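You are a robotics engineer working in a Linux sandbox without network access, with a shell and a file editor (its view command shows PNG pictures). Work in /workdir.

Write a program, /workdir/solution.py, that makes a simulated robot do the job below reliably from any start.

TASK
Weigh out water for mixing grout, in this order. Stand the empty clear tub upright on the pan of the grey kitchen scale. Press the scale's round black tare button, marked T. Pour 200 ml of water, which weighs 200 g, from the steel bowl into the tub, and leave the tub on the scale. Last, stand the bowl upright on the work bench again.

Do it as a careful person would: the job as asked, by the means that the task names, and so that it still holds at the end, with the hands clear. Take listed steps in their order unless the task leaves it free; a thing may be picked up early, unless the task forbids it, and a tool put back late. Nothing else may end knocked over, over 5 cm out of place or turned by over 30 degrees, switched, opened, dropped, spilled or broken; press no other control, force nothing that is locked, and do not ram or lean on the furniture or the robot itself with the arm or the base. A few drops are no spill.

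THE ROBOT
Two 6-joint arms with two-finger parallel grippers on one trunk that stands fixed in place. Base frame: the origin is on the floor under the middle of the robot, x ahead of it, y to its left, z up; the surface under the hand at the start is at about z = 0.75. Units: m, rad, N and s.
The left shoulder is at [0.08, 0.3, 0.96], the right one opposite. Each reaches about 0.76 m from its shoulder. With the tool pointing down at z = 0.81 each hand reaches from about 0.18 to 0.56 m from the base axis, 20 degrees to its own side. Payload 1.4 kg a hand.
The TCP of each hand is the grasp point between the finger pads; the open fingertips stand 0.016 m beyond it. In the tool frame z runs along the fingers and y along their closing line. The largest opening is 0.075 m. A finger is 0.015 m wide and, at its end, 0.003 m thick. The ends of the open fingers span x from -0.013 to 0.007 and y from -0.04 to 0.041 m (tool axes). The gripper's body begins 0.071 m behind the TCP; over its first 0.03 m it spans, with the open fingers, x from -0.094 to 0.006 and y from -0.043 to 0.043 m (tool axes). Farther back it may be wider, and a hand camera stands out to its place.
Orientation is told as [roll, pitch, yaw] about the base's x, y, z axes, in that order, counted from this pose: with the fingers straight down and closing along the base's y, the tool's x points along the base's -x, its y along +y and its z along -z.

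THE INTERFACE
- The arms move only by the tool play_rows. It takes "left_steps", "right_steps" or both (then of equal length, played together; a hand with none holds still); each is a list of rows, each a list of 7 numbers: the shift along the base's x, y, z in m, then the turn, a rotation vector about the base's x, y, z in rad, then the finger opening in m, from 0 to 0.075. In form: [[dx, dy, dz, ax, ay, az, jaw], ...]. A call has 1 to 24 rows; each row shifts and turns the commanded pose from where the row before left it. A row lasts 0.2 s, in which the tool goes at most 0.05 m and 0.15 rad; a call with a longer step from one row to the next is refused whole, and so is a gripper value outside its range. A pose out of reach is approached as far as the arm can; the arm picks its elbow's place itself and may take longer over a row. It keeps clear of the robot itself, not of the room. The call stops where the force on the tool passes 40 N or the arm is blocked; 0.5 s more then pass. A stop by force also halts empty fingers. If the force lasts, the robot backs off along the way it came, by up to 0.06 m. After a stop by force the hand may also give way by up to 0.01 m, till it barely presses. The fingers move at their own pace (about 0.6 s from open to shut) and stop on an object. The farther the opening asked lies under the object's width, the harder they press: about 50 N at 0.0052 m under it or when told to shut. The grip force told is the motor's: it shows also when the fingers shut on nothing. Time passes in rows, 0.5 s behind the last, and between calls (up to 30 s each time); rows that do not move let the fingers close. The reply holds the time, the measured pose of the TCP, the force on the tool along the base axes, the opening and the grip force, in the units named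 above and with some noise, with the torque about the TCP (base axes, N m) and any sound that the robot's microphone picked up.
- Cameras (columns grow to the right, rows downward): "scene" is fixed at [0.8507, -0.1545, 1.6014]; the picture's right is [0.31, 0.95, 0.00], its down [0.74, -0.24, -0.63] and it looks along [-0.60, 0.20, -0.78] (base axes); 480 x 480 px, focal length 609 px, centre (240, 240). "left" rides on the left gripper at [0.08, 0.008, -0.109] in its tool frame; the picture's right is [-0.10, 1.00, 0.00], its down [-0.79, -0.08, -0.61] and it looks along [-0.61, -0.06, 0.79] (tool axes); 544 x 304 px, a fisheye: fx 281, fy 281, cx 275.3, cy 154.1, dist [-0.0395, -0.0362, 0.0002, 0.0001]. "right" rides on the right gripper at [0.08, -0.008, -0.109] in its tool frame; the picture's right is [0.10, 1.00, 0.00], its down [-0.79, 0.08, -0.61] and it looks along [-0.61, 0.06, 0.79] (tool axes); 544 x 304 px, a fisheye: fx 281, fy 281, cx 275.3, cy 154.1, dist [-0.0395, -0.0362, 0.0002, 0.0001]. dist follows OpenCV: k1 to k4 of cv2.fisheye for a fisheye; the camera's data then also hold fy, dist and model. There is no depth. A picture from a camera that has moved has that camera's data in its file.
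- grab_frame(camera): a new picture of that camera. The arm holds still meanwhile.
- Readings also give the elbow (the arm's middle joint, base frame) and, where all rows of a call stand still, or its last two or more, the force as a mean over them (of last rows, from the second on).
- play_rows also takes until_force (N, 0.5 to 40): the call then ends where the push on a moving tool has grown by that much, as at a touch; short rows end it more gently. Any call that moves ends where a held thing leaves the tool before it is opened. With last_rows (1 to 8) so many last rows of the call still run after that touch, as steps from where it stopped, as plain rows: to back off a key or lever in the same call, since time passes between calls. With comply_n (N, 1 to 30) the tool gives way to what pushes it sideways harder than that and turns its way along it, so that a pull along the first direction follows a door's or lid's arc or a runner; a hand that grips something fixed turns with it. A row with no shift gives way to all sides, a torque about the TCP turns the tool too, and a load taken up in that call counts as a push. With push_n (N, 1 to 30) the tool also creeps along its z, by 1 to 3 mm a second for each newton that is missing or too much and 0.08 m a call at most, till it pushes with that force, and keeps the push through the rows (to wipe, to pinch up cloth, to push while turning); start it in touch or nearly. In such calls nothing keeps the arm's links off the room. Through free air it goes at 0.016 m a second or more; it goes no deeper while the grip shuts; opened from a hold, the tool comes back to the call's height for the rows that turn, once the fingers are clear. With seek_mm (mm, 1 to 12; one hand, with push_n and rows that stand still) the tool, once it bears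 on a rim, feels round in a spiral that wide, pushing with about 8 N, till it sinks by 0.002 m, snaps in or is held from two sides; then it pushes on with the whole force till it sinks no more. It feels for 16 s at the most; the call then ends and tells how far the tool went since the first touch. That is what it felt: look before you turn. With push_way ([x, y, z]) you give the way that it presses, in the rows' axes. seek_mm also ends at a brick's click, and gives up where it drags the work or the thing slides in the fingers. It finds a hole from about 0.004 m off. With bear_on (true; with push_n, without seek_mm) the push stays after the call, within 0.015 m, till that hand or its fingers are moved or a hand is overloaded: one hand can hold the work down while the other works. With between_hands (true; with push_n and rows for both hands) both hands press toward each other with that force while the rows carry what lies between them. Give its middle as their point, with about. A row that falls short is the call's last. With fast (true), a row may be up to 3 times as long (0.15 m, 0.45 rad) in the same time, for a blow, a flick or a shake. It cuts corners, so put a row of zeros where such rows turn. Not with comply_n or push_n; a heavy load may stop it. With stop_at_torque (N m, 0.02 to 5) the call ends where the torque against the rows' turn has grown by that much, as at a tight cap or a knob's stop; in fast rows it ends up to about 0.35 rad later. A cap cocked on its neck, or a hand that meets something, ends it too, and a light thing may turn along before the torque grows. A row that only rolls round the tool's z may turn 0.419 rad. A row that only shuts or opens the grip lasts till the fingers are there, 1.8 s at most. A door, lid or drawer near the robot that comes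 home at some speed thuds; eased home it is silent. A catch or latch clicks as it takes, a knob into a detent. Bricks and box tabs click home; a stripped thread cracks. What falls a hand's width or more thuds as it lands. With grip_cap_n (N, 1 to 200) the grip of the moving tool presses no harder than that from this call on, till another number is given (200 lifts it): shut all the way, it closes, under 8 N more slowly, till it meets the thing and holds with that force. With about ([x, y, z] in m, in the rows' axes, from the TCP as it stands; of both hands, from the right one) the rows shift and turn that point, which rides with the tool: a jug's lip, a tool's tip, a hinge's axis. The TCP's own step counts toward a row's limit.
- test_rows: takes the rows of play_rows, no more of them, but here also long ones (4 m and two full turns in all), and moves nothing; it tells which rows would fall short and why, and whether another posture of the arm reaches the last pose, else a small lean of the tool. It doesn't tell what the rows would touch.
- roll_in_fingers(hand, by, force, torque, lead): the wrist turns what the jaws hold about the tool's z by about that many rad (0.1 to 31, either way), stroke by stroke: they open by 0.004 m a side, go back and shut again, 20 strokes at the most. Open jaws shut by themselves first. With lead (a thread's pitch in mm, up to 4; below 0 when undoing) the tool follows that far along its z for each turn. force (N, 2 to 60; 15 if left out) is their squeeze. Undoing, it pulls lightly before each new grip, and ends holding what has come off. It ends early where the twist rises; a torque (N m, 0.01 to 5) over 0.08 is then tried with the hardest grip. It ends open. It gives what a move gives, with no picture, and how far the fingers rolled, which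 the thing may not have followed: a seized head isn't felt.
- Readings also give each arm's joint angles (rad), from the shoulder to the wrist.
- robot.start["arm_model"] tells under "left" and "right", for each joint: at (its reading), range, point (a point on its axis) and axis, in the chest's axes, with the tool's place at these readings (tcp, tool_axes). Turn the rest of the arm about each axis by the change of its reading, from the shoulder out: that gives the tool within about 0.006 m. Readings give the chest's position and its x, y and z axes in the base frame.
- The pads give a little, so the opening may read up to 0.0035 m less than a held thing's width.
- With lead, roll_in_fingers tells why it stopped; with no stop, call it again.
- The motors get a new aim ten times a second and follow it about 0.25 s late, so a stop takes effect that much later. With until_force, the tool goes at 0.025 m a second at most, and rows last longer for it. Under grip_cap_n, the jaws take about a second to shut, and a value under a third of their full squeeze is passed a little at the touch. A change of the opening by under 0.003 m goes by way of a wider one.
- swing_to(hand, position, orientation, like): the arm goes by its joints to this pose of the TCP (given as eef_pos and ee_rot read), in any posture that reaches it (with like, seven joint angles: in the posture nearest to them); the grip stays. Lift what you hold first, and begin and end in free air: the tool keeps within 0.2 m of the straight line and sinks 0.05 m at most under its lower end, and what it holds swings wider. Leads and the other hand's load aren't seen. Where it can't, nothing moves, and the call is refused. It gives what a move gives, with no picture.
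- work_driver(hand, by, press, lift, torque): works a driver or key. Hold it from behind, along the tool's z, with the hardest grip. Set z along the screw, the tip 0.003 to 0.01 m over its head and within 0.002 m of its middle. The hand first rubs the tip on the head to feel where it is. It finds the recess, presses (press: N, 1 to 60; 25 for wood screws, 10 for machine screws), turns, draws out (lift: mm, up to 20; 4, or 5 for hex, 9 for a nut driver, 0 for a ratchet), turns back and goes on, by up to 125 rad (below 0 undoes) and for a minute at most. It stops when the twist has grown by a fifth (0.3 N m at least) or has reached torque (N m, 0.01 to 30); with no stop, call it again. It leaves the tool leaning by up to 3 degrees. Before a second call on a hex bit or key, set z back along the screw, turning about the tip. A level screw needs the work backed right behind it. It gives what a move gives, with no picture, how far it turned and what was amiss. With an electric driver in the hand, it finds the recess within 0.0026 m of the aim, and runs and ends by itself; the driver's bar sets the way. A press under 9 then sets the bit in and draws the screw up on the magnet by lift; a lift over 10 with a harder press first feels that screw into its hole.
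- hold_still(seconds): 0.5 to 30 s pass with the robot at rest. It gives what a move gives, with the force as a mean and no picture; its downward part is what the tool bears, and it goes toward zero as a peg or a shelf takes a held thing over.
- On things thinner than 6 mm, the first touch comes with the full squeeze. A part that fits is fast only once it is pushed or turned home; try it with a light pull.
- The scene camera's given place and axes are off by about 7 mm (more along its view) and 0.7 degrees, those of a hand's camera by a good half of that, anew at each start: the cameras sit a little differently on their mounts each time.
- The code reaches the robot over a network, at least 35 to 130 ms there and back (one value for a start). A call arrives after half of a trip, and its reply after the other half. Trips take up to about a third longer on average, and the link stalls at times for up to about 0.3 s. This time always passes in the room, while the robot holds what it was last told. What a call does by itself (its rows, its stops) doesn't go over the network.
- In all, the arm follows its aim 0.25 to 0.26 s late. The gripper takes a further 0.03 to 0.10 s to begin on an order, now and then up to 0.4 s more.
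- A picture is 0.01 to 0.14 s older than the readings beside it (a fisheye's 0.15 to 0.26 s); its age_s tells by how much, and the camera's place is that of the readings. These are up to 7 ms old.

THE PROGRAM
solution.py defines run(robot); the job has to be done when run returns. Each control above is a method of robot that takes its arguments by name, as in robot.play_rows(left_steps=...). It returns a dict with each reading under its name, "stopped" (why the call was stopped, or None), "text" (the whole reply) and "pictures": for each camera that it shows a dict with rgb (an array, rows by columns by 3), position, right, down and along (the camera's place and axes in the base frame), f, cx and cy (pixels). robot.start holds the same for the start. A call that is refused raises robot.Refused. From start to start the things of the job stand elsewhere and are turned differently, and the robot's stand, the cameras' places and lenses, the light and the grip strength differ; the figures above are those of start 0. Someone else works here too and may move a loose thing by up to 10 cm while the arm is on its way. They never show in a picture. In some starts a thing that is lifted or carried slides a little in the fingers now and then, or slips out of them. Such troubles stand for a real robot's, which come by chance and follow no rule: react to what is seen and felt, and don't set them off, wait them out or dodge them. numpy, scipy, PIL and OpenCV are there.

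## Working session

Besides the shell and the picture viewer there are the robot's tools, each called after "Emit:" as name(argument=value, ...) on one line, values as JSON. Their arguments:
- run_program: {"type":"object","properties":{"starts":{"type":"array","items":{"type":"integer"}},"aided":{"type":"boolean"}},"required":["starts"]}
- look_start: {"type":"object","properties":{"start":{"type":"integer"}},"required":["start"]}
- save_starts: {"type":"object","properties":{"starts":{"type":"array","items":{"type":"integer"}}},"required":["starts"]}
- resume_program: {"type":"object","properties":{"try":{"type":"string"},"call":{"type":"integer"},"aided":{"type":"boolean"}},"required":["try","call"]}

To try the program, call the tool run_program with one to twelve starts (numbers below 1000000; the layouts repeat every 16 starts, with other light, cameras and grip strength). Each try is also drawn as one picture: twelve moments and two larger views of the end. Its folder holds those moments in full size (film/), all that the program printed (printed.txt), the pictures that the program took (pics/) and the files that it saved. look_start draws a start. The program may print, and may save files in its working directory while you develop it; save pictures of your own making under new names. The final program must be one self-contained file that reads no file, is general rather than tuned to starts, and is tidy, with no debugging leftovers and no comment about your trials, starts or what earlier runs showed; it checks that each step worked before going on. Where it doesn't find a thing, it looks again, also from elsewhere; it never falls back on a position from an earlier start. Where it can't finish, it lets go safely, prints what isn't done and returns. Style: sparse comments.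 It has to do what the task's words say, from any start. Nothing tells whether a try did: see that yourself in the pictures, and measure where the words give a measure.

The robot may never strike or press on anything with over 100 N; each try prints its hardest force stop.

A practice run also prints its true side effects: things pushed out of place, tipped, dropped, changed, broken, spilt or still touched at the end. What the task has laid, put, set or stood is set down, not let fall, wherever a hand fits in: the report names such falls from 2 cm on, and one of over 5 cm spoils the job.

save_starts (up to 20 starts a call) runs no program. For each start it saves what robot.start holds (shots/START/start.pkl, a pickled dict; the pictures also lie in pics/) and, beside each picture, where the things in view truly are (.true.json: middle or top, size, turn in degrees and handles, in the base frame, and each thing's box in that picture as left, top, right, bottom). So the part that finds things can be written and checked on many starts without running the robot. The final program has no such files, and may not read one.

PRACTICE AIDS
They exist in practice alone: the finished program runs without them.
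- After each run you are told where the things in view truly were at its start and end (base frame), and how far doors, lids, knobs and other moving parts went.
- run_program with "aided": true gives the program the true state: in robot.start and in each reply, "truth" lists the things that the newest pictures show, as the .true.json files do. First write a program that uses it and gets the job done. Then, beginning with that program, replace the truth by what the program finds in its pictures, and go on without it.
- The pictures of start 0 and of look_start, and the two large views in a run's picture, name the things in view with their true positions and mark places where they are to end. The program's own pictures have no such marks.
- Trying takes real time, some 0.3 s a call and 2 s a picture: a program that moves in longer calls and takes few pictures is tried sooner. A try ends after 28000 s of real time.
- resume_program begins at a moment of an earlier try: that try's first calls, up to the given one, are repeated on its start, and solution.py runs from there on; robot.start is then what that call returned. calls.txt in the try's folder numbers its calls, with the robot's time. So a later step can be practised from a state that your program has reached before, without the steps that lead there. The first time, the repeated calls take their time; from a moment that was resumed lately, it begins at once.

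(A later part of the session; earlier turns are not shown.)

```bash
cd /workdir; cat dev/see.py; cat dev/digits.py; cat dev/t43.py dev/build.py dev/stub.py dev/main.py dev/proxy.py dev/rep.py dev/pv.py dev/t1.py
```

```text
import cv2
import numpy as np
from scipy import ndimage
from scipy.spatial.transform import Rotation
from rig import *

BENCH = 0.75
SCALE_TOP = 0.018
DISPLAY = shift(-0.086, 0.0, SCALE_TOP)
BUTTON = shift(-0.086, -0.055, SCALE_TOP + 0.003)
PAN = shift(0.018, 0.0, SCALE_TOP)
TUB_HALF = (0.088, 0.081)
TUB_HEIGHT = 0.116
BOWL_RADIUS = 0.094
BOWL_HEIGHT = 0.09


def corners(half_x, half_y, radius, z, count):
    """Points round the corners of a level rectangle, anticlockwise."""
    angles = (np.arange(count) + 0.5) * 2 * np.pi / count
    out = np.column_stack([np.cos(angles), np.sin(angles)])
    return np.column_stack([np.sign(out) * (half_x - radius, half_y - radius) + radius * out, np.full(count, z)])


def ring(half_x, half_y, radius, z, spacing):
    """Short strokes, evenly spaced along such a rectangle."""
    path = corners(half_x, half_y, radius, z, 128)
    path = np.vstack([path, path[:1]])
    run = np.r_[0, np.cumsum(np.linalg.norm(np.diff(path, axis=0), axis=1))]
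    at = np.linspace(0, run[-1], round(run[-1] / spacing), endpoint=False)[:, None] + (0, 0.001)
    return np.dstack([np.interp(at, run, axis) for axis in path.T])


class Shape:
    """Strokes along a thing's edges. Each weighs three signs: lighter inside, redder inside, any edge."""

    def __init__(self, *parts):
        self.strokes = np.concatenate([strokes for strokes, _ in parts]).astype(np.float32)
        self.weights = np.concatenate([np.tile(w, (len(strokes), 1)) for strokes, w in parts]).astype(np.float32)

    def seen_from(self, eyes):
        return self.strokes, self.weights


class Tub(Shape):
    """A clear tub shows other edges on the side that faces the camera, and its walls' outline."""

    def __init__(self, *parts, foot, top, wall):
        super().__init__(*[(strokes, near) for strokes, near, _ in parts])
        self.behind = Shape(*[(strokes, far) for strokes, _, far in parts]).weights
        self.foot, self.top, self.wall = foot.astype(np.float32), top.astype(np.float32), np.float32(wall)

    def seen_from(self, eyes):
        along = self.strokes[:, 1] - self.strokes[:, 0]
        outward = np.cross(along, np.float32([0, 0, 1])) * 1000 + np.float32([0, 0, -0.1])
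        facing = eyes @ outward.T > (outward * self.strokes[:, 0]).sum(1)
        weights = np.where(facing[..., None], self.weights, self.behind)
        outward = np.cross(np.roll(self.foot, -1, 0) - self.foot, self.top - self.foot)
        facing = (eyes @ outward.T > (outward * self.foot).sum(1)).astype(int)
        change = facing - np.roll(facing, 1, 1)
        at = np.float32(np.linspace(0.05, 0.9, 11)[:, None] + (0, 0.01))[..., None]
        sides = [self.foot[i, None, None] + (self.top - self.foot)[i, None, None] * way
                 for i, way in ((change.argmin(1), at), (change.argmax(1), at[:, ::-1]))]
        walls = np.broadcast_to(facing.any(1)[:, None, None] * self.wall, (len(eyes), 2 * len(at), 3))
        strokes = np.broadcast_to(self.strokes, (len(eyes), *self.strokes.shape))
        return np.concatenate([strokes, *sides], 1), np.concatenate([weights, walls], 1)


SCALE = Shape((ring(0.109, 0.0845, 0.018, SCALE_TOP, 0.01), (0.0, -0.6, 0.5)),
              (place(DISPLAY, ring(0.0115, 0.03, 0.001, 0.0, 0.005)), (0.5, -0.5, 0.0)),
              (place(BUTTON, ring(0.009, 0.009, 0.009, 0.0, 0.003)), (-1.0, 0.0, 0.0)))
BOWL = Shape((ring(*[BOWL_RADIUS] * 3, 0.089, 0.007), (0.15, -0.3, 0.8)),
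             (ring(*[0.087] * 3, 0.088, 0.01), (-0.7, 0.0, 0.2)),
             (ring(*[0.04] * 3, 0.016, 0.01), (0.4, 0.0, 0.0)))
TUB = Tub((ring(*TUB_HALF, 0.03, 0.114, 0.012), (0.5, -0.4, 0.2), (0.2, -0.4, 0.3)),
          (ring(0.072, 0.065, 0.017, 0.114, 0.012), (-0.3, 0.3, 0.1), (-0.6, 0.3, 0.1)),
          (ring(0.065, 0.057, 0.014, 0.003, 0.01), (-1.0, -0.2, 0.2), (0.0, 0.0, 0.0)),
          (ring(0.055, 0.048, 0.008, 0.003, 0.012), (0.3, 0.0, 0.0), (0.2, 0.0, 0.1)),
          foot=corners(0.065, 0.057, 0.014, 0.005, 24), top=corners(0.074, 0.067, 0.018, 0.105, 24),
          wall=(-0.9, -0.2, 0.2))


class View:
    """A picture, with its edges kept as fields that outlines can be laid over."""

    def __init__(self, picture, tool=None):
        self.lens = picture
        self.rgb = picture["rgb"].astype(np.float32)
        self.pose = np.eye(4)
        self.pose[:3] = np.column_stack([picture[k] for k in ("right", "down", "along", "position")])
        self.on_hand = tool is not None
        self.pivot = (tool if self.on_hand else self.pose)[:3, 3]
        self.lean = 0.05 if self.on_hand else 0.008
        self.squared = False
        self.fields = {}

    def project(self, points):
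        """Pixels of points given in the camera's axes."""
        lens = self.lens
        x, y, z = points[..., 0], points[..., 1], points[..., 2]
        if "dist" in lens:
            radius = np.sqrt(x * x + y * y) + 1e-9
            angle = np.minimum(np.arctan2(radius, z), 1.25)
            a2 = angle * angle
            k1, k2, k3, k4 = map(float, lens["dist"])
            gain = angle * (1 + a2 * (k1 + a2 * (k2 + a2 * (k3 + a2 * k4)))) / radius
        else:
            gain = 1 / np.maximum(z, 1e-3)
        return (float(lens["cx"]) + float(lens["f"]) * x * gain,
                float(lens["cy"]) + float(lens.get("fy", lens["f"])) * y * gain)

    def sample(self, image, pose, points):
        u, v = self.project(place(np.linalg.inv(self.pose) @ pose, points).astype(np.float32))
        return cv2.remap(image, u, v, cv2.INTER_CUBIC)

    def clear(self):
        """Where the picture shows the room, not the lens's border or the hand's own fingers."""
        if not self.on_hand:
            return np.ones(self.rgb.shape[:2], bool)
        grey = cv2.GaussianBlur(self.rgb.mean(2), (0, 0), 1.0)
        dark = grey < 1.45 * np.median(grey[-25:, 200:350])
        dark[:100] = False
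        blobs, _ = ndimage.label(ndimage.binary_opening(dark))
        fingers = np.isin(blobs, blobs[-25:, 200:350]) & dark
        return ~ndimage.binary_dilation(fingers | (grey < 6), iterations=3)

    def field(self, blur):
        blur = 0.0 if blur < 0.6 else 1.5 ** round(np.log(blur) / np.log(1.5))
        if not self.fields:
            level, clear = np.log(self.rgb + 12), self.clear()
            slopes = []
            for channel, width in ((level.mean(2), 0.7), (level[..., 0] - level[..., 1], 1.3)):
                dy, dx = np.gradient(cv2.GaussianBlur(channel, (0, 0), width))
                power = dx * dx + dy * dy
                usual = 0.5 * (power + cv2.GaussianBlur(power, (0, 0), 2.0)) + 2 * np.median(power[clear]) + 1e-7
                slopes.append((dx + 1j * dy) * clear / np.sqrt(usual))
            slopes.append(slopes[0] ** 2)
            self.fields[0.0] = np.array([np.dstack([s.real, s.imag]) for s in slopes], np.float32)
        if blur not in self.fields:
            self.fields[blur] = [cv2.GaussianBlur(f, (0, 0), blur) * np.float32(np.hypot(1, 0.5 * blur))
                                 for f in self.fields[0.0]]
        return self.fields[blur]

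    def signs(self, strokes, local, blur):
        ends = strokes.reshape(*strokes.shape[:-3], -1, 3) @ local[:, :3, :3].transpose(0, 2, 1) + local[:, None, :3, 3]
        u, v = self.project(ends)
        inward = (v[:, 1::2] - v[:, ::2]) - 1j * (u[:, 1::2] - u[:, ::2])
        inward /= np.abs(inward) + 1e-9
        u, v = np.ascontiguousarray(u[:, ::2]), np.ascontiguousarray(v[:, ::2])
        pixels = blur * self.lens["f"] / np.linalg.norm(local[:, :3, 3].mean(0))
        found = [cv2.remap(f, u, v, cv2.INTER_LINEAR) for f in self.field(pixels)]
        return np.stack([f[..., 0] * way.real + f[..., 1] * way.imag
                         for f, way in zip(found, (inward, inward, inward * inward))], -1)

    def match(self, shape, poses, blur):
        """How well the shape's edges lie on the picture's, for each of the poses."""
        values = []
        for first in range(0, len(poses), 1000):
            local = (np.linalg.inv(self.pose) @ poses[first:first + 1000]).astype(np.float32)
            strokes, weights = shape.seen_from(-np.einsum("nij,ni->nj", local[:, :3, :3], local[:, :3, 3]))
            values.append((self.signs(strokes, local, blur) * weights).sum((1, 2)))
        return np.concatenate(values)

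    def level_with(self, pose, rotation):
        """Where a thing seen at that pose is, given its true rotation: the rest is the camera's error."""
        error = np.eye(4)
        error[:3, :3] = rotation[:3, :3] @ pose[:3, :3].T
        return shift(*self.pivot) @ error @ shift(*-self.pivot) @ pose

    def square(self, error, landmark):
        """Takes out the camera's error as it showed at the landmark."""
        self.pose, self.pivot = error @ self.pose, landmark[:3, 3]
        self.lean, self.squared = 0.015, True

    def follow(self, shape, pose):
        """Fits a thing anew near the pose at which the last picture showed it: (score, pose as seen)."""
        give = (0.004, 0.004, 0.003, 0.01, 0.01, 0.015)

        def oddness(poses):
            moves = np.linalg.inv(pose) @ poses
            return ((np.c_[moves[:, :3, 3], Rotation.from_matrix(moves[:, :3, :3]).as_rotvec()] / give) ** 2).sum(1)

        return fit(shape, [self], pose, pose, np.multiply(give, 0.7), oddness, 100)

    def search(self, shape, guesses, floor, count=3):
        """Fits of a standing thing, best first, from the best guesses on a grid: (score, pose as seen)."""

        def oddness(poses):
            up, offset = poses[:, :3, 2], poses[:, :3, 3] - self.pivot
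            height = self.pivot[2] + (up * offset).sum(1) - floor(poses)
            return (up[:, :2] ** 2).sum(1) / self.lean ** 2 + (height / (0.01 if self.on_hand and not self.squared else 0.006)) ** 2

        poses = guesses.reshape(-1, 4, 4).copy()
        poses[:, 2, 3] = floor(poses)
        value = self.match(shape, poses, 0.003).reshape(guesses.shape[:3])
        peaks = np.flatnonzero(value == ndimage.maximum_filter(value, 5))
        lean = min(self.lean, 0.035)
        fits = [fit(shape, [self], guess, guess, (0.007, 0.007, 0.005, lean, lean, 0.07), oddness)
                for guess in poses[peaks[np.argsort(-value.ravel()[peaks])[:count]]]]
        return sorted(fits, key=lambda found: -found[0])


def offsets(steps):
    poses = np.tile(np.eye(4), (len(steps), 1, 1))
    poses[:, :3, :3] = Rotation.from_rotvec(steps[:, 3:]).as_matrix()
    poses[:, :3, 3] = steps[:, :3]
    return poses


def grid(centre, reach_x, reach_y, turns):
    xs, ys = (centre[k] + np.arange(-reach, reach + 0.004, 0.007) for k, reach in enumerate((reach_x, reach_y)))
    steps = np.stack(np.meshgrid(xs, ys, 0, 0, 0, turns, indexing="ij"), -1)
    return offsets(steps.reshape(-1, 6)).reshape(len(xs), len(ys), -1, 4, 4)


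def fit(shape, views, guess, frame, spread, oddness, count=200):
    """Shifts and turns the guess in that frame till the shape lies best on the pictures: (score, pose)."""
    random = np.random.default_rng(0)
    inside = np.linalg.inv(frame) @ guess

    def worth(steps, blur):
        poses = frame @ offsets(steps) @ inside
        return sum(view.match(shape, poses, blur) for view in views) - 20 * np.log1p(oddness(poses) / 20), poses

    mean, scatter = np.zeros(6), np.diag(np.square(spread))
    for blur in np.geomspace(min(0.6 * spread[0], 0.006), 0.0005, 18):
        tries = random.multivariate_normal(mean, scatter, count)
        best = tries[np.argsort(-worth(tries, blur)[0])[:20]]
        scatter = 0.4 * scatter + 0.6 * (best - mean).T @ (best - mean) / len(best)
        mean = best.mean(0)
    scores, poses = worth(mean[None], 0.0)
    return float(scores[0]), poses[0]


def fit_held(shape, views, expected, tool, give):
    """Like fit, for a thing that may have slid or turned in the fingers by about give (tool axes)."""
    back = np.linalg.inv(expected) @ tool

    def oddness(poses):
        slips = np.linalg.inv(tool) @ poses @ back
        return ((np.c_[slips[:, :3, 3], Rotation.from_matrix(slips[:, :3, :3]).as_rotvec()] / give) ** 2).sum(1)

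    slips = [np.eye(4), spin(y=-0.25), spin(y=0.25)]
    slips += [shift(z=-0.02) @ spin(x=hinge) @ shift(z=0.035) for hinge in (-0.25, -0.5)]
    guesses = [tool @ slip @ np.linalg.inv(back) for slip in slips]
    return max((fit(shape, views, guess, tool, np.multiply(give, 0.7), oddness, 400) for guess in guesses),
               key=lambda found: found[0])


def heading(pose):
    return np.arctan2(pose[1, 0], pose[0, 0])


def apart(a, b):
    return np.linalg.norm((a - b)[:2, 3])


def on_bench(poses):
    return np.full(len(poses), BENCH)
import cv2
import numpy as np
from see import *

FONT = (
    " .+###+.   :##+    :+###+.  :####+.     :##. .+#####:  .+###+. :######+. :####+:  :####+.          ",
    " +#+.+#:  +###+   .##::+#: :##::+#:    :###. .##:...   +#+::+: .::::+##..##:.:#+..##:.+#:          ",
    ".#+. .#+..:.:#+   .+:  .#+..:.  :#+   .++##. .#+.     .#+.  ..      :#: :#+. .#+.:#+  .#+. .+++:++:",
    ":#+  .+#.   :#+        :#+      :#:   ++:+#. .##:::.  :#+....      .#+. .+#. :#+ :#+  .+#..+#+:+##:",
    ":#+  .+#.   :#+       .##:    :+#+.  :+:.+#. .######: :##+##+.     +#:   :####+. :#+. :##.:#+. .+#:",
    ":#+  .+#.   :#+      :##:    .+##+. .+:  +#. .++:.:#+.:##:.:#+.   .#+    :#++++: .+#++###.:#:   +#:",
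    ":#+  .+#.   :#+     :##:       .:#+.+#:..+#:.     .+#::#+  .+#.   +#:   :#+. .+#. .:++:++.+#:   :#:",
    ".#+. .++.   :#+    :#+.    ...  .+#.+#######: .   .+#::#+  .+#.  .##.   +#:  .+#:     .++.+#+. .+#:",
    ".+#: :#+    :#+.  .##:. .  :#+. :#+..:..:+#+.:#+. :#+..+#. :#+.  :#+    :#+. .##..++..:#: :##:.:##:",
    " :##+#+. .:+###++::######+..+#####:      +#. .+##+##:  :##+##:   :#:    .+#++##: .+####+. .:##++##:",
    "  :++:.  .:++++++..:::::+:. .:++:.       ::.  .:++:.    .:+:.    :+:     .:++:.   .:++:.   .::..+#:",
    "                                                                                           .:. .+#:",
    "                                                                                          .+#+:+#+ ",
    "                                                                                           .:+++:. ",
)
LEGIBLE = 0.87
INK = np.pad(np.float32([[" .:+#".index(dot) for dot in row] for row in FONT]), ((1, 1), (0, 0)))
GLYPHS = [cv2.resize(cell, (18, 32)) for cell in np.hsplit(INK, 11)]


def read_display(view, scale):
    """How clearly the display shows a number (1 at best), and that number."""
    readings = []
    for minus, count in ((0, 1), (0, 2), (0, 3), (11, 1), (11, 2), (11, 3)):
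        width = minus + 18 * count + 29
        pitch = min(0.000667, 0.0517 / width)
        across, down = np.meshgrid(np.arange(-48, 49) * pitch, np.arange(-20, 20) * pitch)
        grey = view.sample(view.rgb, scale @ DISPLAY, np.dstack([-down, -across, 0 * down])).mean(2)
        paper = cv2.blur(cv2.morphologyEx(grey, cv2.MORPH_CLOSE, np.ones((11, 11))), (7, 7))
        ink = (1 - grey / np.maximum(paper, 1)) * (np.abs(across) < 0.0285) * (np.abs(down) < 0.0108)
        ink = np.pad(ink, ((0, 0), (4, 4))).astype(np.float32)
        maps = np.array([cv2.matchTemplate(ink, glyph, cv2.TM_CCOEFF_NORMED) for glyph in GLYPHS])
        left = (97 - width) // 2
        cells = [left + minus + 18 * k for k in range(count)]
        unit = left + width - 19
        total = maps[10, :, unit:unit + 9] + sum(maps[:10, :, x:x + 9].max(0) for x in cells)
        dy, dx = np.unravel_index(total.argmax(), total.shape)
        line = np.zeros_like(ink)
        line[dy + 14:dy + 17, left + dx + 1:left + dx + max(minus - 1, 0)] = 4
        line[dy:dy + 32, unit + dx:unit + dx + 18] = GLYPHS[10]
        value, margin = 0, 1.0
        for x in cells:
            near = maps[:10, max(dy - 1, 0):dy + 2, max(x + dx - 1, 0):x + dx + 2].max((1, 2))
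            second, digit = np.argsort(near)[-2:]
            line[dy:dy + 32, x + dx:x + dx + 18] = GLYPHS[digit]
            value, margin = 10 * value + int(digit), min(margin, near[digit] - near[second])
        likeness = cv2.matchTemplate(ink, line, cv2.TM_CCOEFF_NORMED)[0, 0]
        readings.append((float(likeness) - 3 * max(0.04 - float(margin), 0), -value if minus else value))
    return max(readings)
from data import *
from see import *
import job
from t1 import draw, sheet
def cases(runs):
    for n in runs:
        for d in tr.names(n):
            L=tr.load(d); st=None; k=0
            for i,x in enumerate(L):
                if 'left_eef_pos' in x['r']: st=x['r']
                if x['call']=='grab_frame' and x['kw']['camera']=='left' and 'sight_bowl' in x['tag'] and k<2:
                    k+=1; yield d[16:]+':%d'%i, x['r']['pictures']['left'], tool(st,'left'), poses(x['truth'])['bowl'], st
if __name__=='__main__':
  for name,pic,tl,B,st in cases(['26']):
    print(name,np.round(st['left_ee_rot'],2),np.round(pic['along'],2),np.round(np.array(pic['position'])-B[:3,3],3),round(pic['f']),round(pic['cx']),round(pic['cy']),pic.get('age_s'),np.round(place(np.linalg.inv(tl),pic['position']),3))
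import re, ast
HEAD = '''"""Weighs out 200 g of water: tub onto the scale, tare, pour from the bowl by the display, bowl back."""
import cv2
import numpy as np
from scipy import ndimage
from scipy.spatial.transform import Rotation
'''
parts=[]
for f in ('rig','see','digits','job'):
    s=open('/workdir/dev/%s.py'%f).read()
    s=re.sub(r'^(import|from) .*\n','',s,flags=re.M)
    s=s.replace('def note(*words):\n    pass\n\n\n','')
    s=re.sub(r'^ +note\(.*\n','',s,flags=re.M)
    parts.append(s.strip('\n'))
out=HEAD+'\n'+'\n\n\n'.join(parts)+'\n'
ast.parse(out); assert 'note(' not in out
open('/workdir/solution.py','w').write(out); print(len(out.splitlines()),'lines, longest',max(map(len,out.splitlines())))
import sys
body=', exp.'+sys.argv[1] if len(sys.argv)>1 else ''
open('/workdir/solution.py','w').write("import sys; sys.path.insert(0,'/workdir/dev')\nimport main, exp\ndef run(robot): main.run(robot%s)\n"%body)
"""Development only: runs job.run behind the logging proxy."""
import sys, traceback, numpy as np
import job, see
from proxy import Proxy
def run(robot, body=None):
    P=Proxy(robot)
    def strip(x):
        if isinstance(x,see.View): return 'view:'+x.lens.get('_cam','?')+str(x.lens.get('_i',''))
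        if isinstance(x,(list,tuple)): return [strip(y) for y in x]
        return x
    def note(*w): P.log.append(dict(call='note',kw={},tag=w[0],truth=P.log[-1]['truth'],r={},what=strip(w[1:])))
    job.note=note
    try: (body or job.run)(P)
    except Exception: traceback.print_exc()
    finally: P.save()
"""Development only: logs every call and reply to log.pkl."""
import pickle, time
class Proxy:
    def __init__(s,robot):
        s._r=robot; s.start=robot.start; s.Refused=robot.Refused; s.truth={}; s.tag=''; s.log=[]
        s._note('start',{},robot.start)
    def _note(s,name,kw,r):
        for t in r.get('truth',[]) or []: s.truth[t['name']]=t
        keep={k:s.truth[k] for k in s.truth if k.startswith(('reject','water','kitchen','red','mosaic'))}
        s.log.append(dict(call=name,kw=kw,tag=s.tag,truth=keep,r={k:v for k,v in r.items() if k!='truth'},cpu=time.process_time(),wall=time.time()))
    def __getattr__(s,name):
        def f(**kw):
            import sys
            f=sys._getframe(1); names=[]
            while f is not None:
                if f.f_code.co_filename.endswith('job.py') and f.f_code.co_name not in('run','<listcomp>'): names.append(f.f_code.co_name)
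                f=f.f_back
            s.tag='.'.join(names[::-1]) or s.tag
            r=getattr(s._r,name)(**kw)
            for c,p in (r.get('pictures') or {}).items(): p['_cam']=c; p['_i']=len(s.log)
            s._note(name,kw,r); return r
        return f
    def save(s): pickle.dump(s.log,open('log.pkl','wb'))
from data import *
from see import *
import job
def lean(pose): return np.arccos(min(pose[2, 2], 1.0))
def e(p,t,mod=np.pi): 
    d=(p-t)[:3,3]*1000; return '(%d %d %d %d°)'%(*np.round(d),round(np.degrees((heading(p)-heading(t)+mod/2)%mod-mod/2))) if mod else '(%d %d %d)'%tuple(np.round(d))
def report(n,full=False):
    L=tr.load(n); t=0; sc=[]; W=[]; tag=''; prev={}
    for i,x in enumerate(L):
        T=poses(x['truth'])
        if x['call']!='note':
            tag=x['tag']; t=x['r'].get('t',t)
            if x['call'] in('play_rows','hold_still') and tr.extra(x['r']): print('  !',i,t,tag,[l[:150] for l in tr.extra(x['r'])])
            if 'right_finger_gap' in x['r']: st=x['r']
            continue
        w=x['what']; k=x['tag']; short=tag.replace('work.','').replace('.look','').replace('.view','').replace('stand_tub.','').replace('add_water.','')
        if k=='scale': sc.append('%s %d%s'%(w[0][5],w[1],e(w[2],T['scale']) if full and 'scale' in T else ''))
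        elif k=='find':
            key=min([k for k in('tub','bowl') if k in T],key=lambda k:apart(T[k],w[2][0][1]))
            print(i,t,short,'| scale',*sc,'|',key,[v[5:] for v in w[0]],[f[:2] for f in w[1]],*['%d%s'%(s,e(p,T[key],np.pi if key=='tub' else 0) if key in T else np.round(p[:2,3],3)) for s,p,_ in w[2]],'at',*( [np.round(T[key][:2,3],3),T[key+'tilt']] if key in T else [])); sc=[]
        elif k=='held':
            key='bowl' if 'water' in tag else 'tub'; h=up(0.045 if key=='bowl' else 0.058)
            print(i,t,short,'| scale',*sc,'| held',[v[5:] for v in w[0]],round(w[1]),*(['err',e(w[2]@h,T[key]@h,np.pi if key=='tub' else 0),'lean %d true %d'%(np.degrees(lean(w[2])),T[key+'tilt'])] if key in T else []),'vs expected',np.round(step(w[3],w[2])*[1000,1000,1000,57,57,57]).astype(int),'gap',st[('right' if key=='bowl' else 'left')+'_finger_gap']); sc=[]
        elif k=='grams': print(i,t,short,'| scale',*sc,'| grams',[(round(a,2),b) for a,b in w[1]]); sc=[]
        elif k=='display': print(i,t,'display',*sc,round(w[1],2),w[2]); sc=[]
        elif k=='weigh': W.append((t,w[3],w[2],w[1]))
        else: print(i,t,k,w)
    if W: print('pour t %.0f-%.0f, worst likeness %.2f:'%(W[0][0],W[-1][0],min(w[3] for w in W)),*['%d@%.3f'%(w[2],w[1]) if j%3==0 or j>len(W)-4 else w[2] for j,w in enumerate(W)])
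    C=[x for x in L if 'wall' in x]; ph={}
    for a,b in zip(C,C[1:]): k=('pour' if '.pour' in b['tag'] else 'rest')+('pic' if b['call']=='grab_frame' else ''); ph[k]=ph.get(k,0)+b['wall']-a['wall']
    print({k:round(v) for k,v in ph.items()},'end',t,'calls',sum(x['call']!='note' for x in L),'pictures',sum(x['call']=='grab_frame' for x in L))
def up(z): return shift(z=z)
if __name__=='__main__':
    for n in sys.argv[1:]:
        if n[0].isdigit():
            for d in tr.names(n): print('==',d[14:]); report(d,'f' in sys.argv)
from t2 import *
ims=[]
for a in sys.argv[2:]:
    n,ii=a.split(':'); L=tr.load(n)
    for i in ii.split(','):
        i=max(k for k in range(int(i)+1) if L[k]['call']=='grab_frame'); x=L[i]; c=x['kw']['camera']; im=x['r']['pictures'][c]['rgb'].copy()
        if c!='scene': im=np.ascontiguousarray(im[::-1,::-1])
        cv2.putText(im,f"{n}:{i} {x['tag'][-40:]}",(4,14),0,0.45,(255,255,0),1); ims.append(im)
sheet(ims,int(sys.argv[1]),'/workdir/pics/v.png')
from data import *
from see import *
import time,itertools
from lib import sheet
def draw(v,shape,pose,im=None,col=(0,255,0),k=2):
    if im is None: im=cv2.resize(v.lens['rgb'],None,fx=k,fy=k,interpolation=cv2.INTER_CUBIC)
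    local=np.linalg.inv(v.pose)@pose; st,w=shape.seen_from(np.linalg.inv(local)[None,:3,3].astype(np.float32))
    st=st.reshape(-1,2,3); u,vv=v.project(place(local,st[:,0]))
    for a,b in zip(u,vv): cv2.circle(im,(int(round((a+.5)*k-.5)),int(round((b+.5)*k-.5))),1,col,-1)
    return im
def err(p,t,mod=2*np.pi):
    return np.r_[(p-t)[:3,3]*1000,np.degrees((heading(p)-heading(t)+mod/2)%mod-mod/2)]
if __name__=='__main__':
  for s in itertools.chain(saved(),logged([10],['survey','survey2','check'])):
    v=View(s['pic'],s['tool']); out=[s['name'],s['cam']]; t0=time.time()
    for key,shape,xs,ys,yaws in(('scale',SCALE,np.arange(0.3,0.65,0.007),np.arange(-0.22,0.15,0.007),np.arange(-0.3,0.31,0.1)),('bowl',BOWL,np.arange(0.2,0.6,0.006),np.arange(-0.55,-0.1,0.006),[0.])):
        fits=sorted([v.fit(shape,g,BENCH) for g in sweep(v,shape,BENCH,xs,ys,yaws,3)],key=lambda f:-f[1])
        p=v.upright(fits[0][0]); e=err(p,s['true'][key]); other=[f[1] for f in fits if np.linalg.norm((f[0]-fits[0][0])[:2,3])>0.03]
        out+=['|',key,np.round(e if key=='scale' else e[:3]).astype(int),round(fits[0][1]),round(max(other+[0]))]
    print(*out,'%.1fs'%(time.time()-t0))
```

```bash
cd /workdir; cat dev/exp.py; cat dev/data.py dev/tr.py dev/slip2.py dev/st1.py; ls; ls tries 2>/dev/null | tail -20
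```

```text
from job import *
import data
def true_bowl(robot):
    return robot.truth['water bowl']
def tell(robot, rig, tag):
    b=robot.truth['water bowl']; p=rig.pose('right')
    print(tag, rig.state['t'], 'tcp-centre', np.round((p[:3,3]-b['centre'])*1000).astype(int), 'z', b['centre'][2], 'tilt', b['tilt'], 'yaw', b['yaw'], 'rot', rig.state['right_ee_rot'], 'gap', rig.gap('right'), 'g', rig.state['right_gripper_force'], 'Fz', rig.state['right_contact_force'][2], rig.state['stopped'] or '')
def lift(robot):
    rig=Rig(robot); rig.jaw={'left':0.0,'right':0.0}
    tell(robot,rig,'start')
    for k in range(14):
        rig.move(right=[up(0.01)@rig.aim['right']],speed=0.011); tell(robot,rig,'up')
        if rig.gap('right')<0.004: break
    for k in range(10):
        if rig.gap('right')<0.004: break
        rig.wait(1.0); tell(robot,rig,'wait')
def tell2(robot, rig, tag):
    b=robot.truth['water bowl']
    print(tag, rig.state['t'], b['centre'], 'tilt', b['tilt'], *[(h[0], np.round((rig.pose(h)[:3,3]-b['centre'])*1000).astype(int).tolist(), rig.gap(h), rig.state[h+'_gripper_force'], rig.state[h+'_contact_force']) for h in HANDS], rig.state['stopped'] or '')
def two(robot):
    rig=Rig(robot); rig.jaw={'left':0.05,'right':0.0}
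    b=robot.truth['water bowl']['centre']; B=shift(b[0],b[1],0.75)
    def near(az,pitch): return B@spin(z=az+np.pi/2)@shift(0,-0.087,0.065)@spin(x=0.25)@spin(y=pitch)@DOWN
    for az,pitch in ((175,-0.65),(165,-0.65),(150,-0.65),(185,-0.65),(165,-0.9)):
        G=near(np.radians(az),pitch)
        way=[shift(0.3,0.0,1.0)@spin(z=-0.9)@spin(y=-0.3)@DOWN, up(0.1)@G]
        rows,_=rig.rows('left',way+[G,up(0.16)@G],9,9); txt=robot.test_rows(left_steps=rows)['text']; print(az,pitch,txt[:200])
        if 'would fall short' not in txt: break
    else: return
    rig.move(left=way,rest=1); tell2(robot,rig,'above')
    rig.move(left=[G],speed=0.01,rest=1); tell2(robot,rig,'at')
    for c in ('scene','left','right'): rig.picture(c)
    rig.grip('left',0.0); tell2(robot,rig,'shut')
    for k in range(18):
        rig.move(**{h:[up(0.01)@rig.aim[h]] for h in HANDS},speed=0.011); tell2(robot,rig,'up')
        if max(map(rig.gap,HANDS))<0.004: return
    for c in ('scene','left','right'): rig.picture(c)
    for k in range(3):
        rig.wait(1.5); tell2(robot,rig,'wait')
    rig.move(**{h:[shift(0.05,0.05,0)@rig.aim[h]] for h in HANDS},speed=0.011); tell2(robot,rig,'carried')
    rig.move(**{h:[shift(-0.05,-0.05,0)@rig.aim[h]] for h in HANDS},speed=0.011); tell2(robot,rig,'carried')
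    rig.move(**{h:[up(-0.18)@rig.aim[h]] for h in HANDS},speed=0.011); tell2(robot,rig,'down')
def water(robot):
    job=Job(robot); job.rig.jaw={'left':0.0,'right':0.0}
    views=job.look('scene','left','right'); job.tub=job.find(TUB,views,job.scale@PAN); job.tared=True
    try: job.add_water(views)
    except (Upset,Stuck) as why: print(why)
    print(job.grams(job.watch()))
def rh(bearing,lean,back,above,roll=0.2):
    return spin(z=bearing+np.pi/2)@shift(0.04*(lean-0.54)-back,-0.086,BOWL_HEIGHT+above)@spin(x=roll)@spin(y=-lean)@DOWN
def looks(robot):
    job=Job(robot); rig=job.rig; rig.jaw={'left':0.06,'right':0.06}
    b=robot.truth['water bowl']['centre']; B=shift(b[0],b[1],0.75)@spin(z=-0.55); job.bowl=B
    P={'left':(-2.72,0.92),'right':(-1.05,0.54)}
    def go(back,above,**k): rig.move(**{h:[B@rh(*P[h],back,above)] for h in HANDS},rest=1,**k)
    for h in ('right','left'): rig.move(**{h:[B@rh(*P[h],0.03,0.12),B@rh(*P[h],0.06,0.05)]},rest=1)
    for c in ('scene','left','right'): rig.picture(c)
    spots={h:job.sight_bowl(h) for h in HANDS}
    go(0.09,0.06)
    for c in HANDS: rig.picture(c)
    go(0.0,0.03,speed=0.015)
    for c in HANDS: rig.picture(c)
    spots={h:(s if s is not None else B) for h,s in spots.items()}
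    rig.move(**{h:[spots[h]@rh(*P[h],0,0.02),spots[h]@rh(*P[h],0,{'left':-0.036,'right':-0.031}[h])] for h in HANDS},speed=0.01,rest=1)
    for c in ('scene','left','right'): rig.picture(c)
    rig.grip(0.0,'right'); rig.grip(0.0,'left')
    for c in HANDS: rig.picture(c)
    load=Load(rig,B,HANDS); load.move(up(0.05)@B,speed=0.008,rest=1)
    for c in ('scene','left','right'): rig.picture(c)

def rest(robot):
    job=Job(robot); job.rig.jaw={'left':0.0,'right':0.0}
    views=job.look('scene','left','right'); job.tub=job.find(TUB,views,job.scale@PAN); job.tared=True
    job.finish()
def tub(robot):
    job=Job(robot)
    for _ in range(3):
        try: job.stand_tub(); break
        except Upset as why: print(why)
import sys,json,glob,os,pickle; sys.path.insert(0,'/workdir/dev')
import numpy as np
from rig import *
import tr
def poses(truth):
    o={}
    for key,name,z,dy in(('tub','reject tub',None,0),('scale','kitchen scale',None,90),('bowl','water bowl',None,0)):
        if name in truth:
            t=truth[name]; o[key]=shift(*t['centre'][:2],t['centre'][2]-{'tub':0.058,'scale':0.009,'bowl':0.045}[key])@spin(z=np.radians(t['yaw']+dy)); o[key+'tilt']=t['tilt']
    return o
def tool(state,h):
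    p=shift(*state[h+'_eef_pos']); p[:3,:3]=Rotation.from_euler('xyz',state[h+'_ee_rot']).as_matrix(); return p@DOWN
def saved(cams=('scene',)):
    for d in sorted(glob.glob('/workdir/shots/*'),key=lambda s:int(s.split('/')[-1])):
        s=pickle.load(open(d+'/start.pkl','rb')); truth={}
        for f in glob.glob(d+'/pics/*.true.json'):
            truth.update({t['name']:t for t in json.load(open(f))['things']})
        for c in cams:
            yield dict(name='s'+d.split('/')[-1],cam=c,tag='start',pic=s['pictures'][c],truth=truth,true=poses(truth),state=s,tool=None if c=='scene' else tool(s,c))
def logged(runs,tags=None,cams=None):
    for d in [d for n in runs for d in tr.names(n)]:
        n=d[14:].lstrip('0').replace('_start','.')
        for s in tr.shots(tr.load(d)):
            if (tags is None or any(t==s['tag'] or t in s['tag'].split('.') for t in tags)) and (cams is None or s['cam'] in cams):
                s.update(name=f"{n}:{s['i']}",true=poses(s['truth']),tool=None if s['cam']=='scene' else tool(s['state'],s['cam'])); yield s
if __name__=='__main__':
    for s in saved():
        t=s['truth']; print(s['name'],*[(t[n]['centre'],t[n]['yaw']) for n in('reject tub','water bowl','kitchen scale')],t['work bench']['top'][2],np.round(s['pic']['position'],2))
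    print({(n,tuple(s['truth'][n]['size'])) for s in saved() for n in('reject tub','water bowl','kitchen scale')})
import sys,pickle,glob,numpy as np
sys.path.insert(0,'/workdir/dev')
def names(n):
    n=str(n); a,_,b=n.partition('.'); return sorted(glob.glob('/workdir/runs/%03d_%s'%(int(a),'start'+b if b else '*')),key=lambda d:int(d.split('start')[-1]))
def load(n): return pickle.load(open((n if str(n).startswith('/') else names(n)[0])+'/log.pkl','rb'))
def shots(L):
    st=None
    for i,e in enumerate(L):
        if 'left_eef_pos' in e['r']: st=e['r']
        if e['call']=='grab_frame':
            c=e['kw']['camera']; yield dict(i=i,cam=c,tag=e['tag'],pic=e['r']['pictures'][c],truth=e['truth'],state=st)
def extra(r): return [l for l in r['text'].split('\n') if not l.startswith(('t:','left_','right_','chest','left j','right j','taken'))]
if __name__=='__main__':
    L=load(sys.argv[1]); last=None
    for i,e in enumerate(L):
        if e['call'] in('play_rows','hold_still') and extra(e['r']): print('  !',i,e['tag'],e['r']['t'],extra(e['r']))
    for s in shots(L):
        if s['tag']==last or s['tag']=='pour': continue
        last=s['tag']; h='right' if s['tag'].startswith(('bowl','t','p','end')) and s['tag']!='placed' else 'left'
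        o=s['truth']['water bowl' if h=='right' else 'reject tub']; r=s['state']
        print(s['i'],s['tag'],r['t'],r[h+'_eef_pos'],r[h+'_ee_rot'],'Fz',r[h+'_contact_force'][2],r[h+'_finger_gap'],r[h+'_gripper_force'],o['centre'],o['yaw'],o['tilt'])
from data import *
from see import *
def show(n,a=0,b=10**6):
    L=tr.load(n)
    for i,x in enumerate(L):
        if not a<=i<=b or x['call'] not in('play_rows','hold_still'): continue
        r=x['r']; t=x['truth'].get('water bowl'); c=np.array(t['centre']) if t else np.zeros(3)
        rows=x['kw'].get('right_steps') or x['kw'].get('left_steps')
        print(i,r['t'],x['tag'][-20:],len(rows) if rows else 0,*['%s %s %.1f/%d F%s'%(h[0].upper(),np.round((np.array(r[h+'_eef_pos'])-c)*1000).astype(int),1000*r[h+'_finger_gap'],r[h+'_gripper_force'],np.round(r[h+'_contact_force']).astype(int)) for h in HANDS],c,t and t['tilt'],*[l[:60] for l in tr.extra(r)])
if __name__=='__main__': show(sys.argv[1],*map(int,sys.argv[2:]))
from data import *
from see import *
import sys
def stats(d):
    L=tr.load(d); rows=[]; out=[]; grip=None; look={}
    for i,x in enumerate(L):
        if x['call']=='note' and x['tag']=='find' and x['what'][0][0][5:9] in('left','righ') and len(x['what'][0])==1:
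            T=poses(x['truth']); s,p,_=x['what'][2][0]; look[x['what'][0][0][5]]='%d(%d %d %d)'%(s,*((p-T['bowl'])[:3,3]*1000))
        if x['call']!='play_rows' or 'water bowl' not in x['truth']: continue
        r=x['r']; b=x['truth']['water bowl']; c=np.array(b['centre']); P={h:tool(r,h) for h in HANDS}
        ch=P['left'][:3,3]-P['right'][:3,3]
        if x['tag'].endswith('add_water.take_bowl'):
            if r['left_finger_gap']>0.03 and r['right_finger_gap']>0.03: c0=c
            elif r['left_finger_gap']>0.03: c1=c
            elif r['left_finger_gap']<0.03:
                grip=dict(ch=ch,P=P); out.append('\n  R %s L %s push R %s L %s gaps %.1f %.1f'%(look.get('r'),look.get('l'),np.round((c1-c0)[:2]*1000).astype(int),np.round((c-c1)[:2]*1000).astype(int),r['left_finger_gap']*1000,r['right_finger_gap']*1000)); n=0
        elif grip and x['tag'].endswith('add_water.carry'):
            n+=1
            if n%2==0: out.append('| dz %d tilt %d gap %.0f'%(1000*(ch[2]-grip['ch'][2]),b['tilt'],r['left_finger_gap']*1000))
        elif grip and x['tag'].endswith('pour.carry'): last=(b['tilt'],c-x['truth']['reject tub']['centre'])
        elif grip and x['tag'].endswith('trickle.tip') and last: out.append('| at31: %d %s'%(last[0],np.round(last[1]*1000).astype(int))); last=None
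    W=[x['what'][3] for x in L if x['call']=='note' and x['tag']=='weigh']
    print(d[14:],*out,'max %.2f'%max(W or [0]))
for n in sys.argv[1:]:
    for d in tr.names(n): stats(d)
dev
pics
runs
shots
solution.py
start0
summ.py
summ2.py
```

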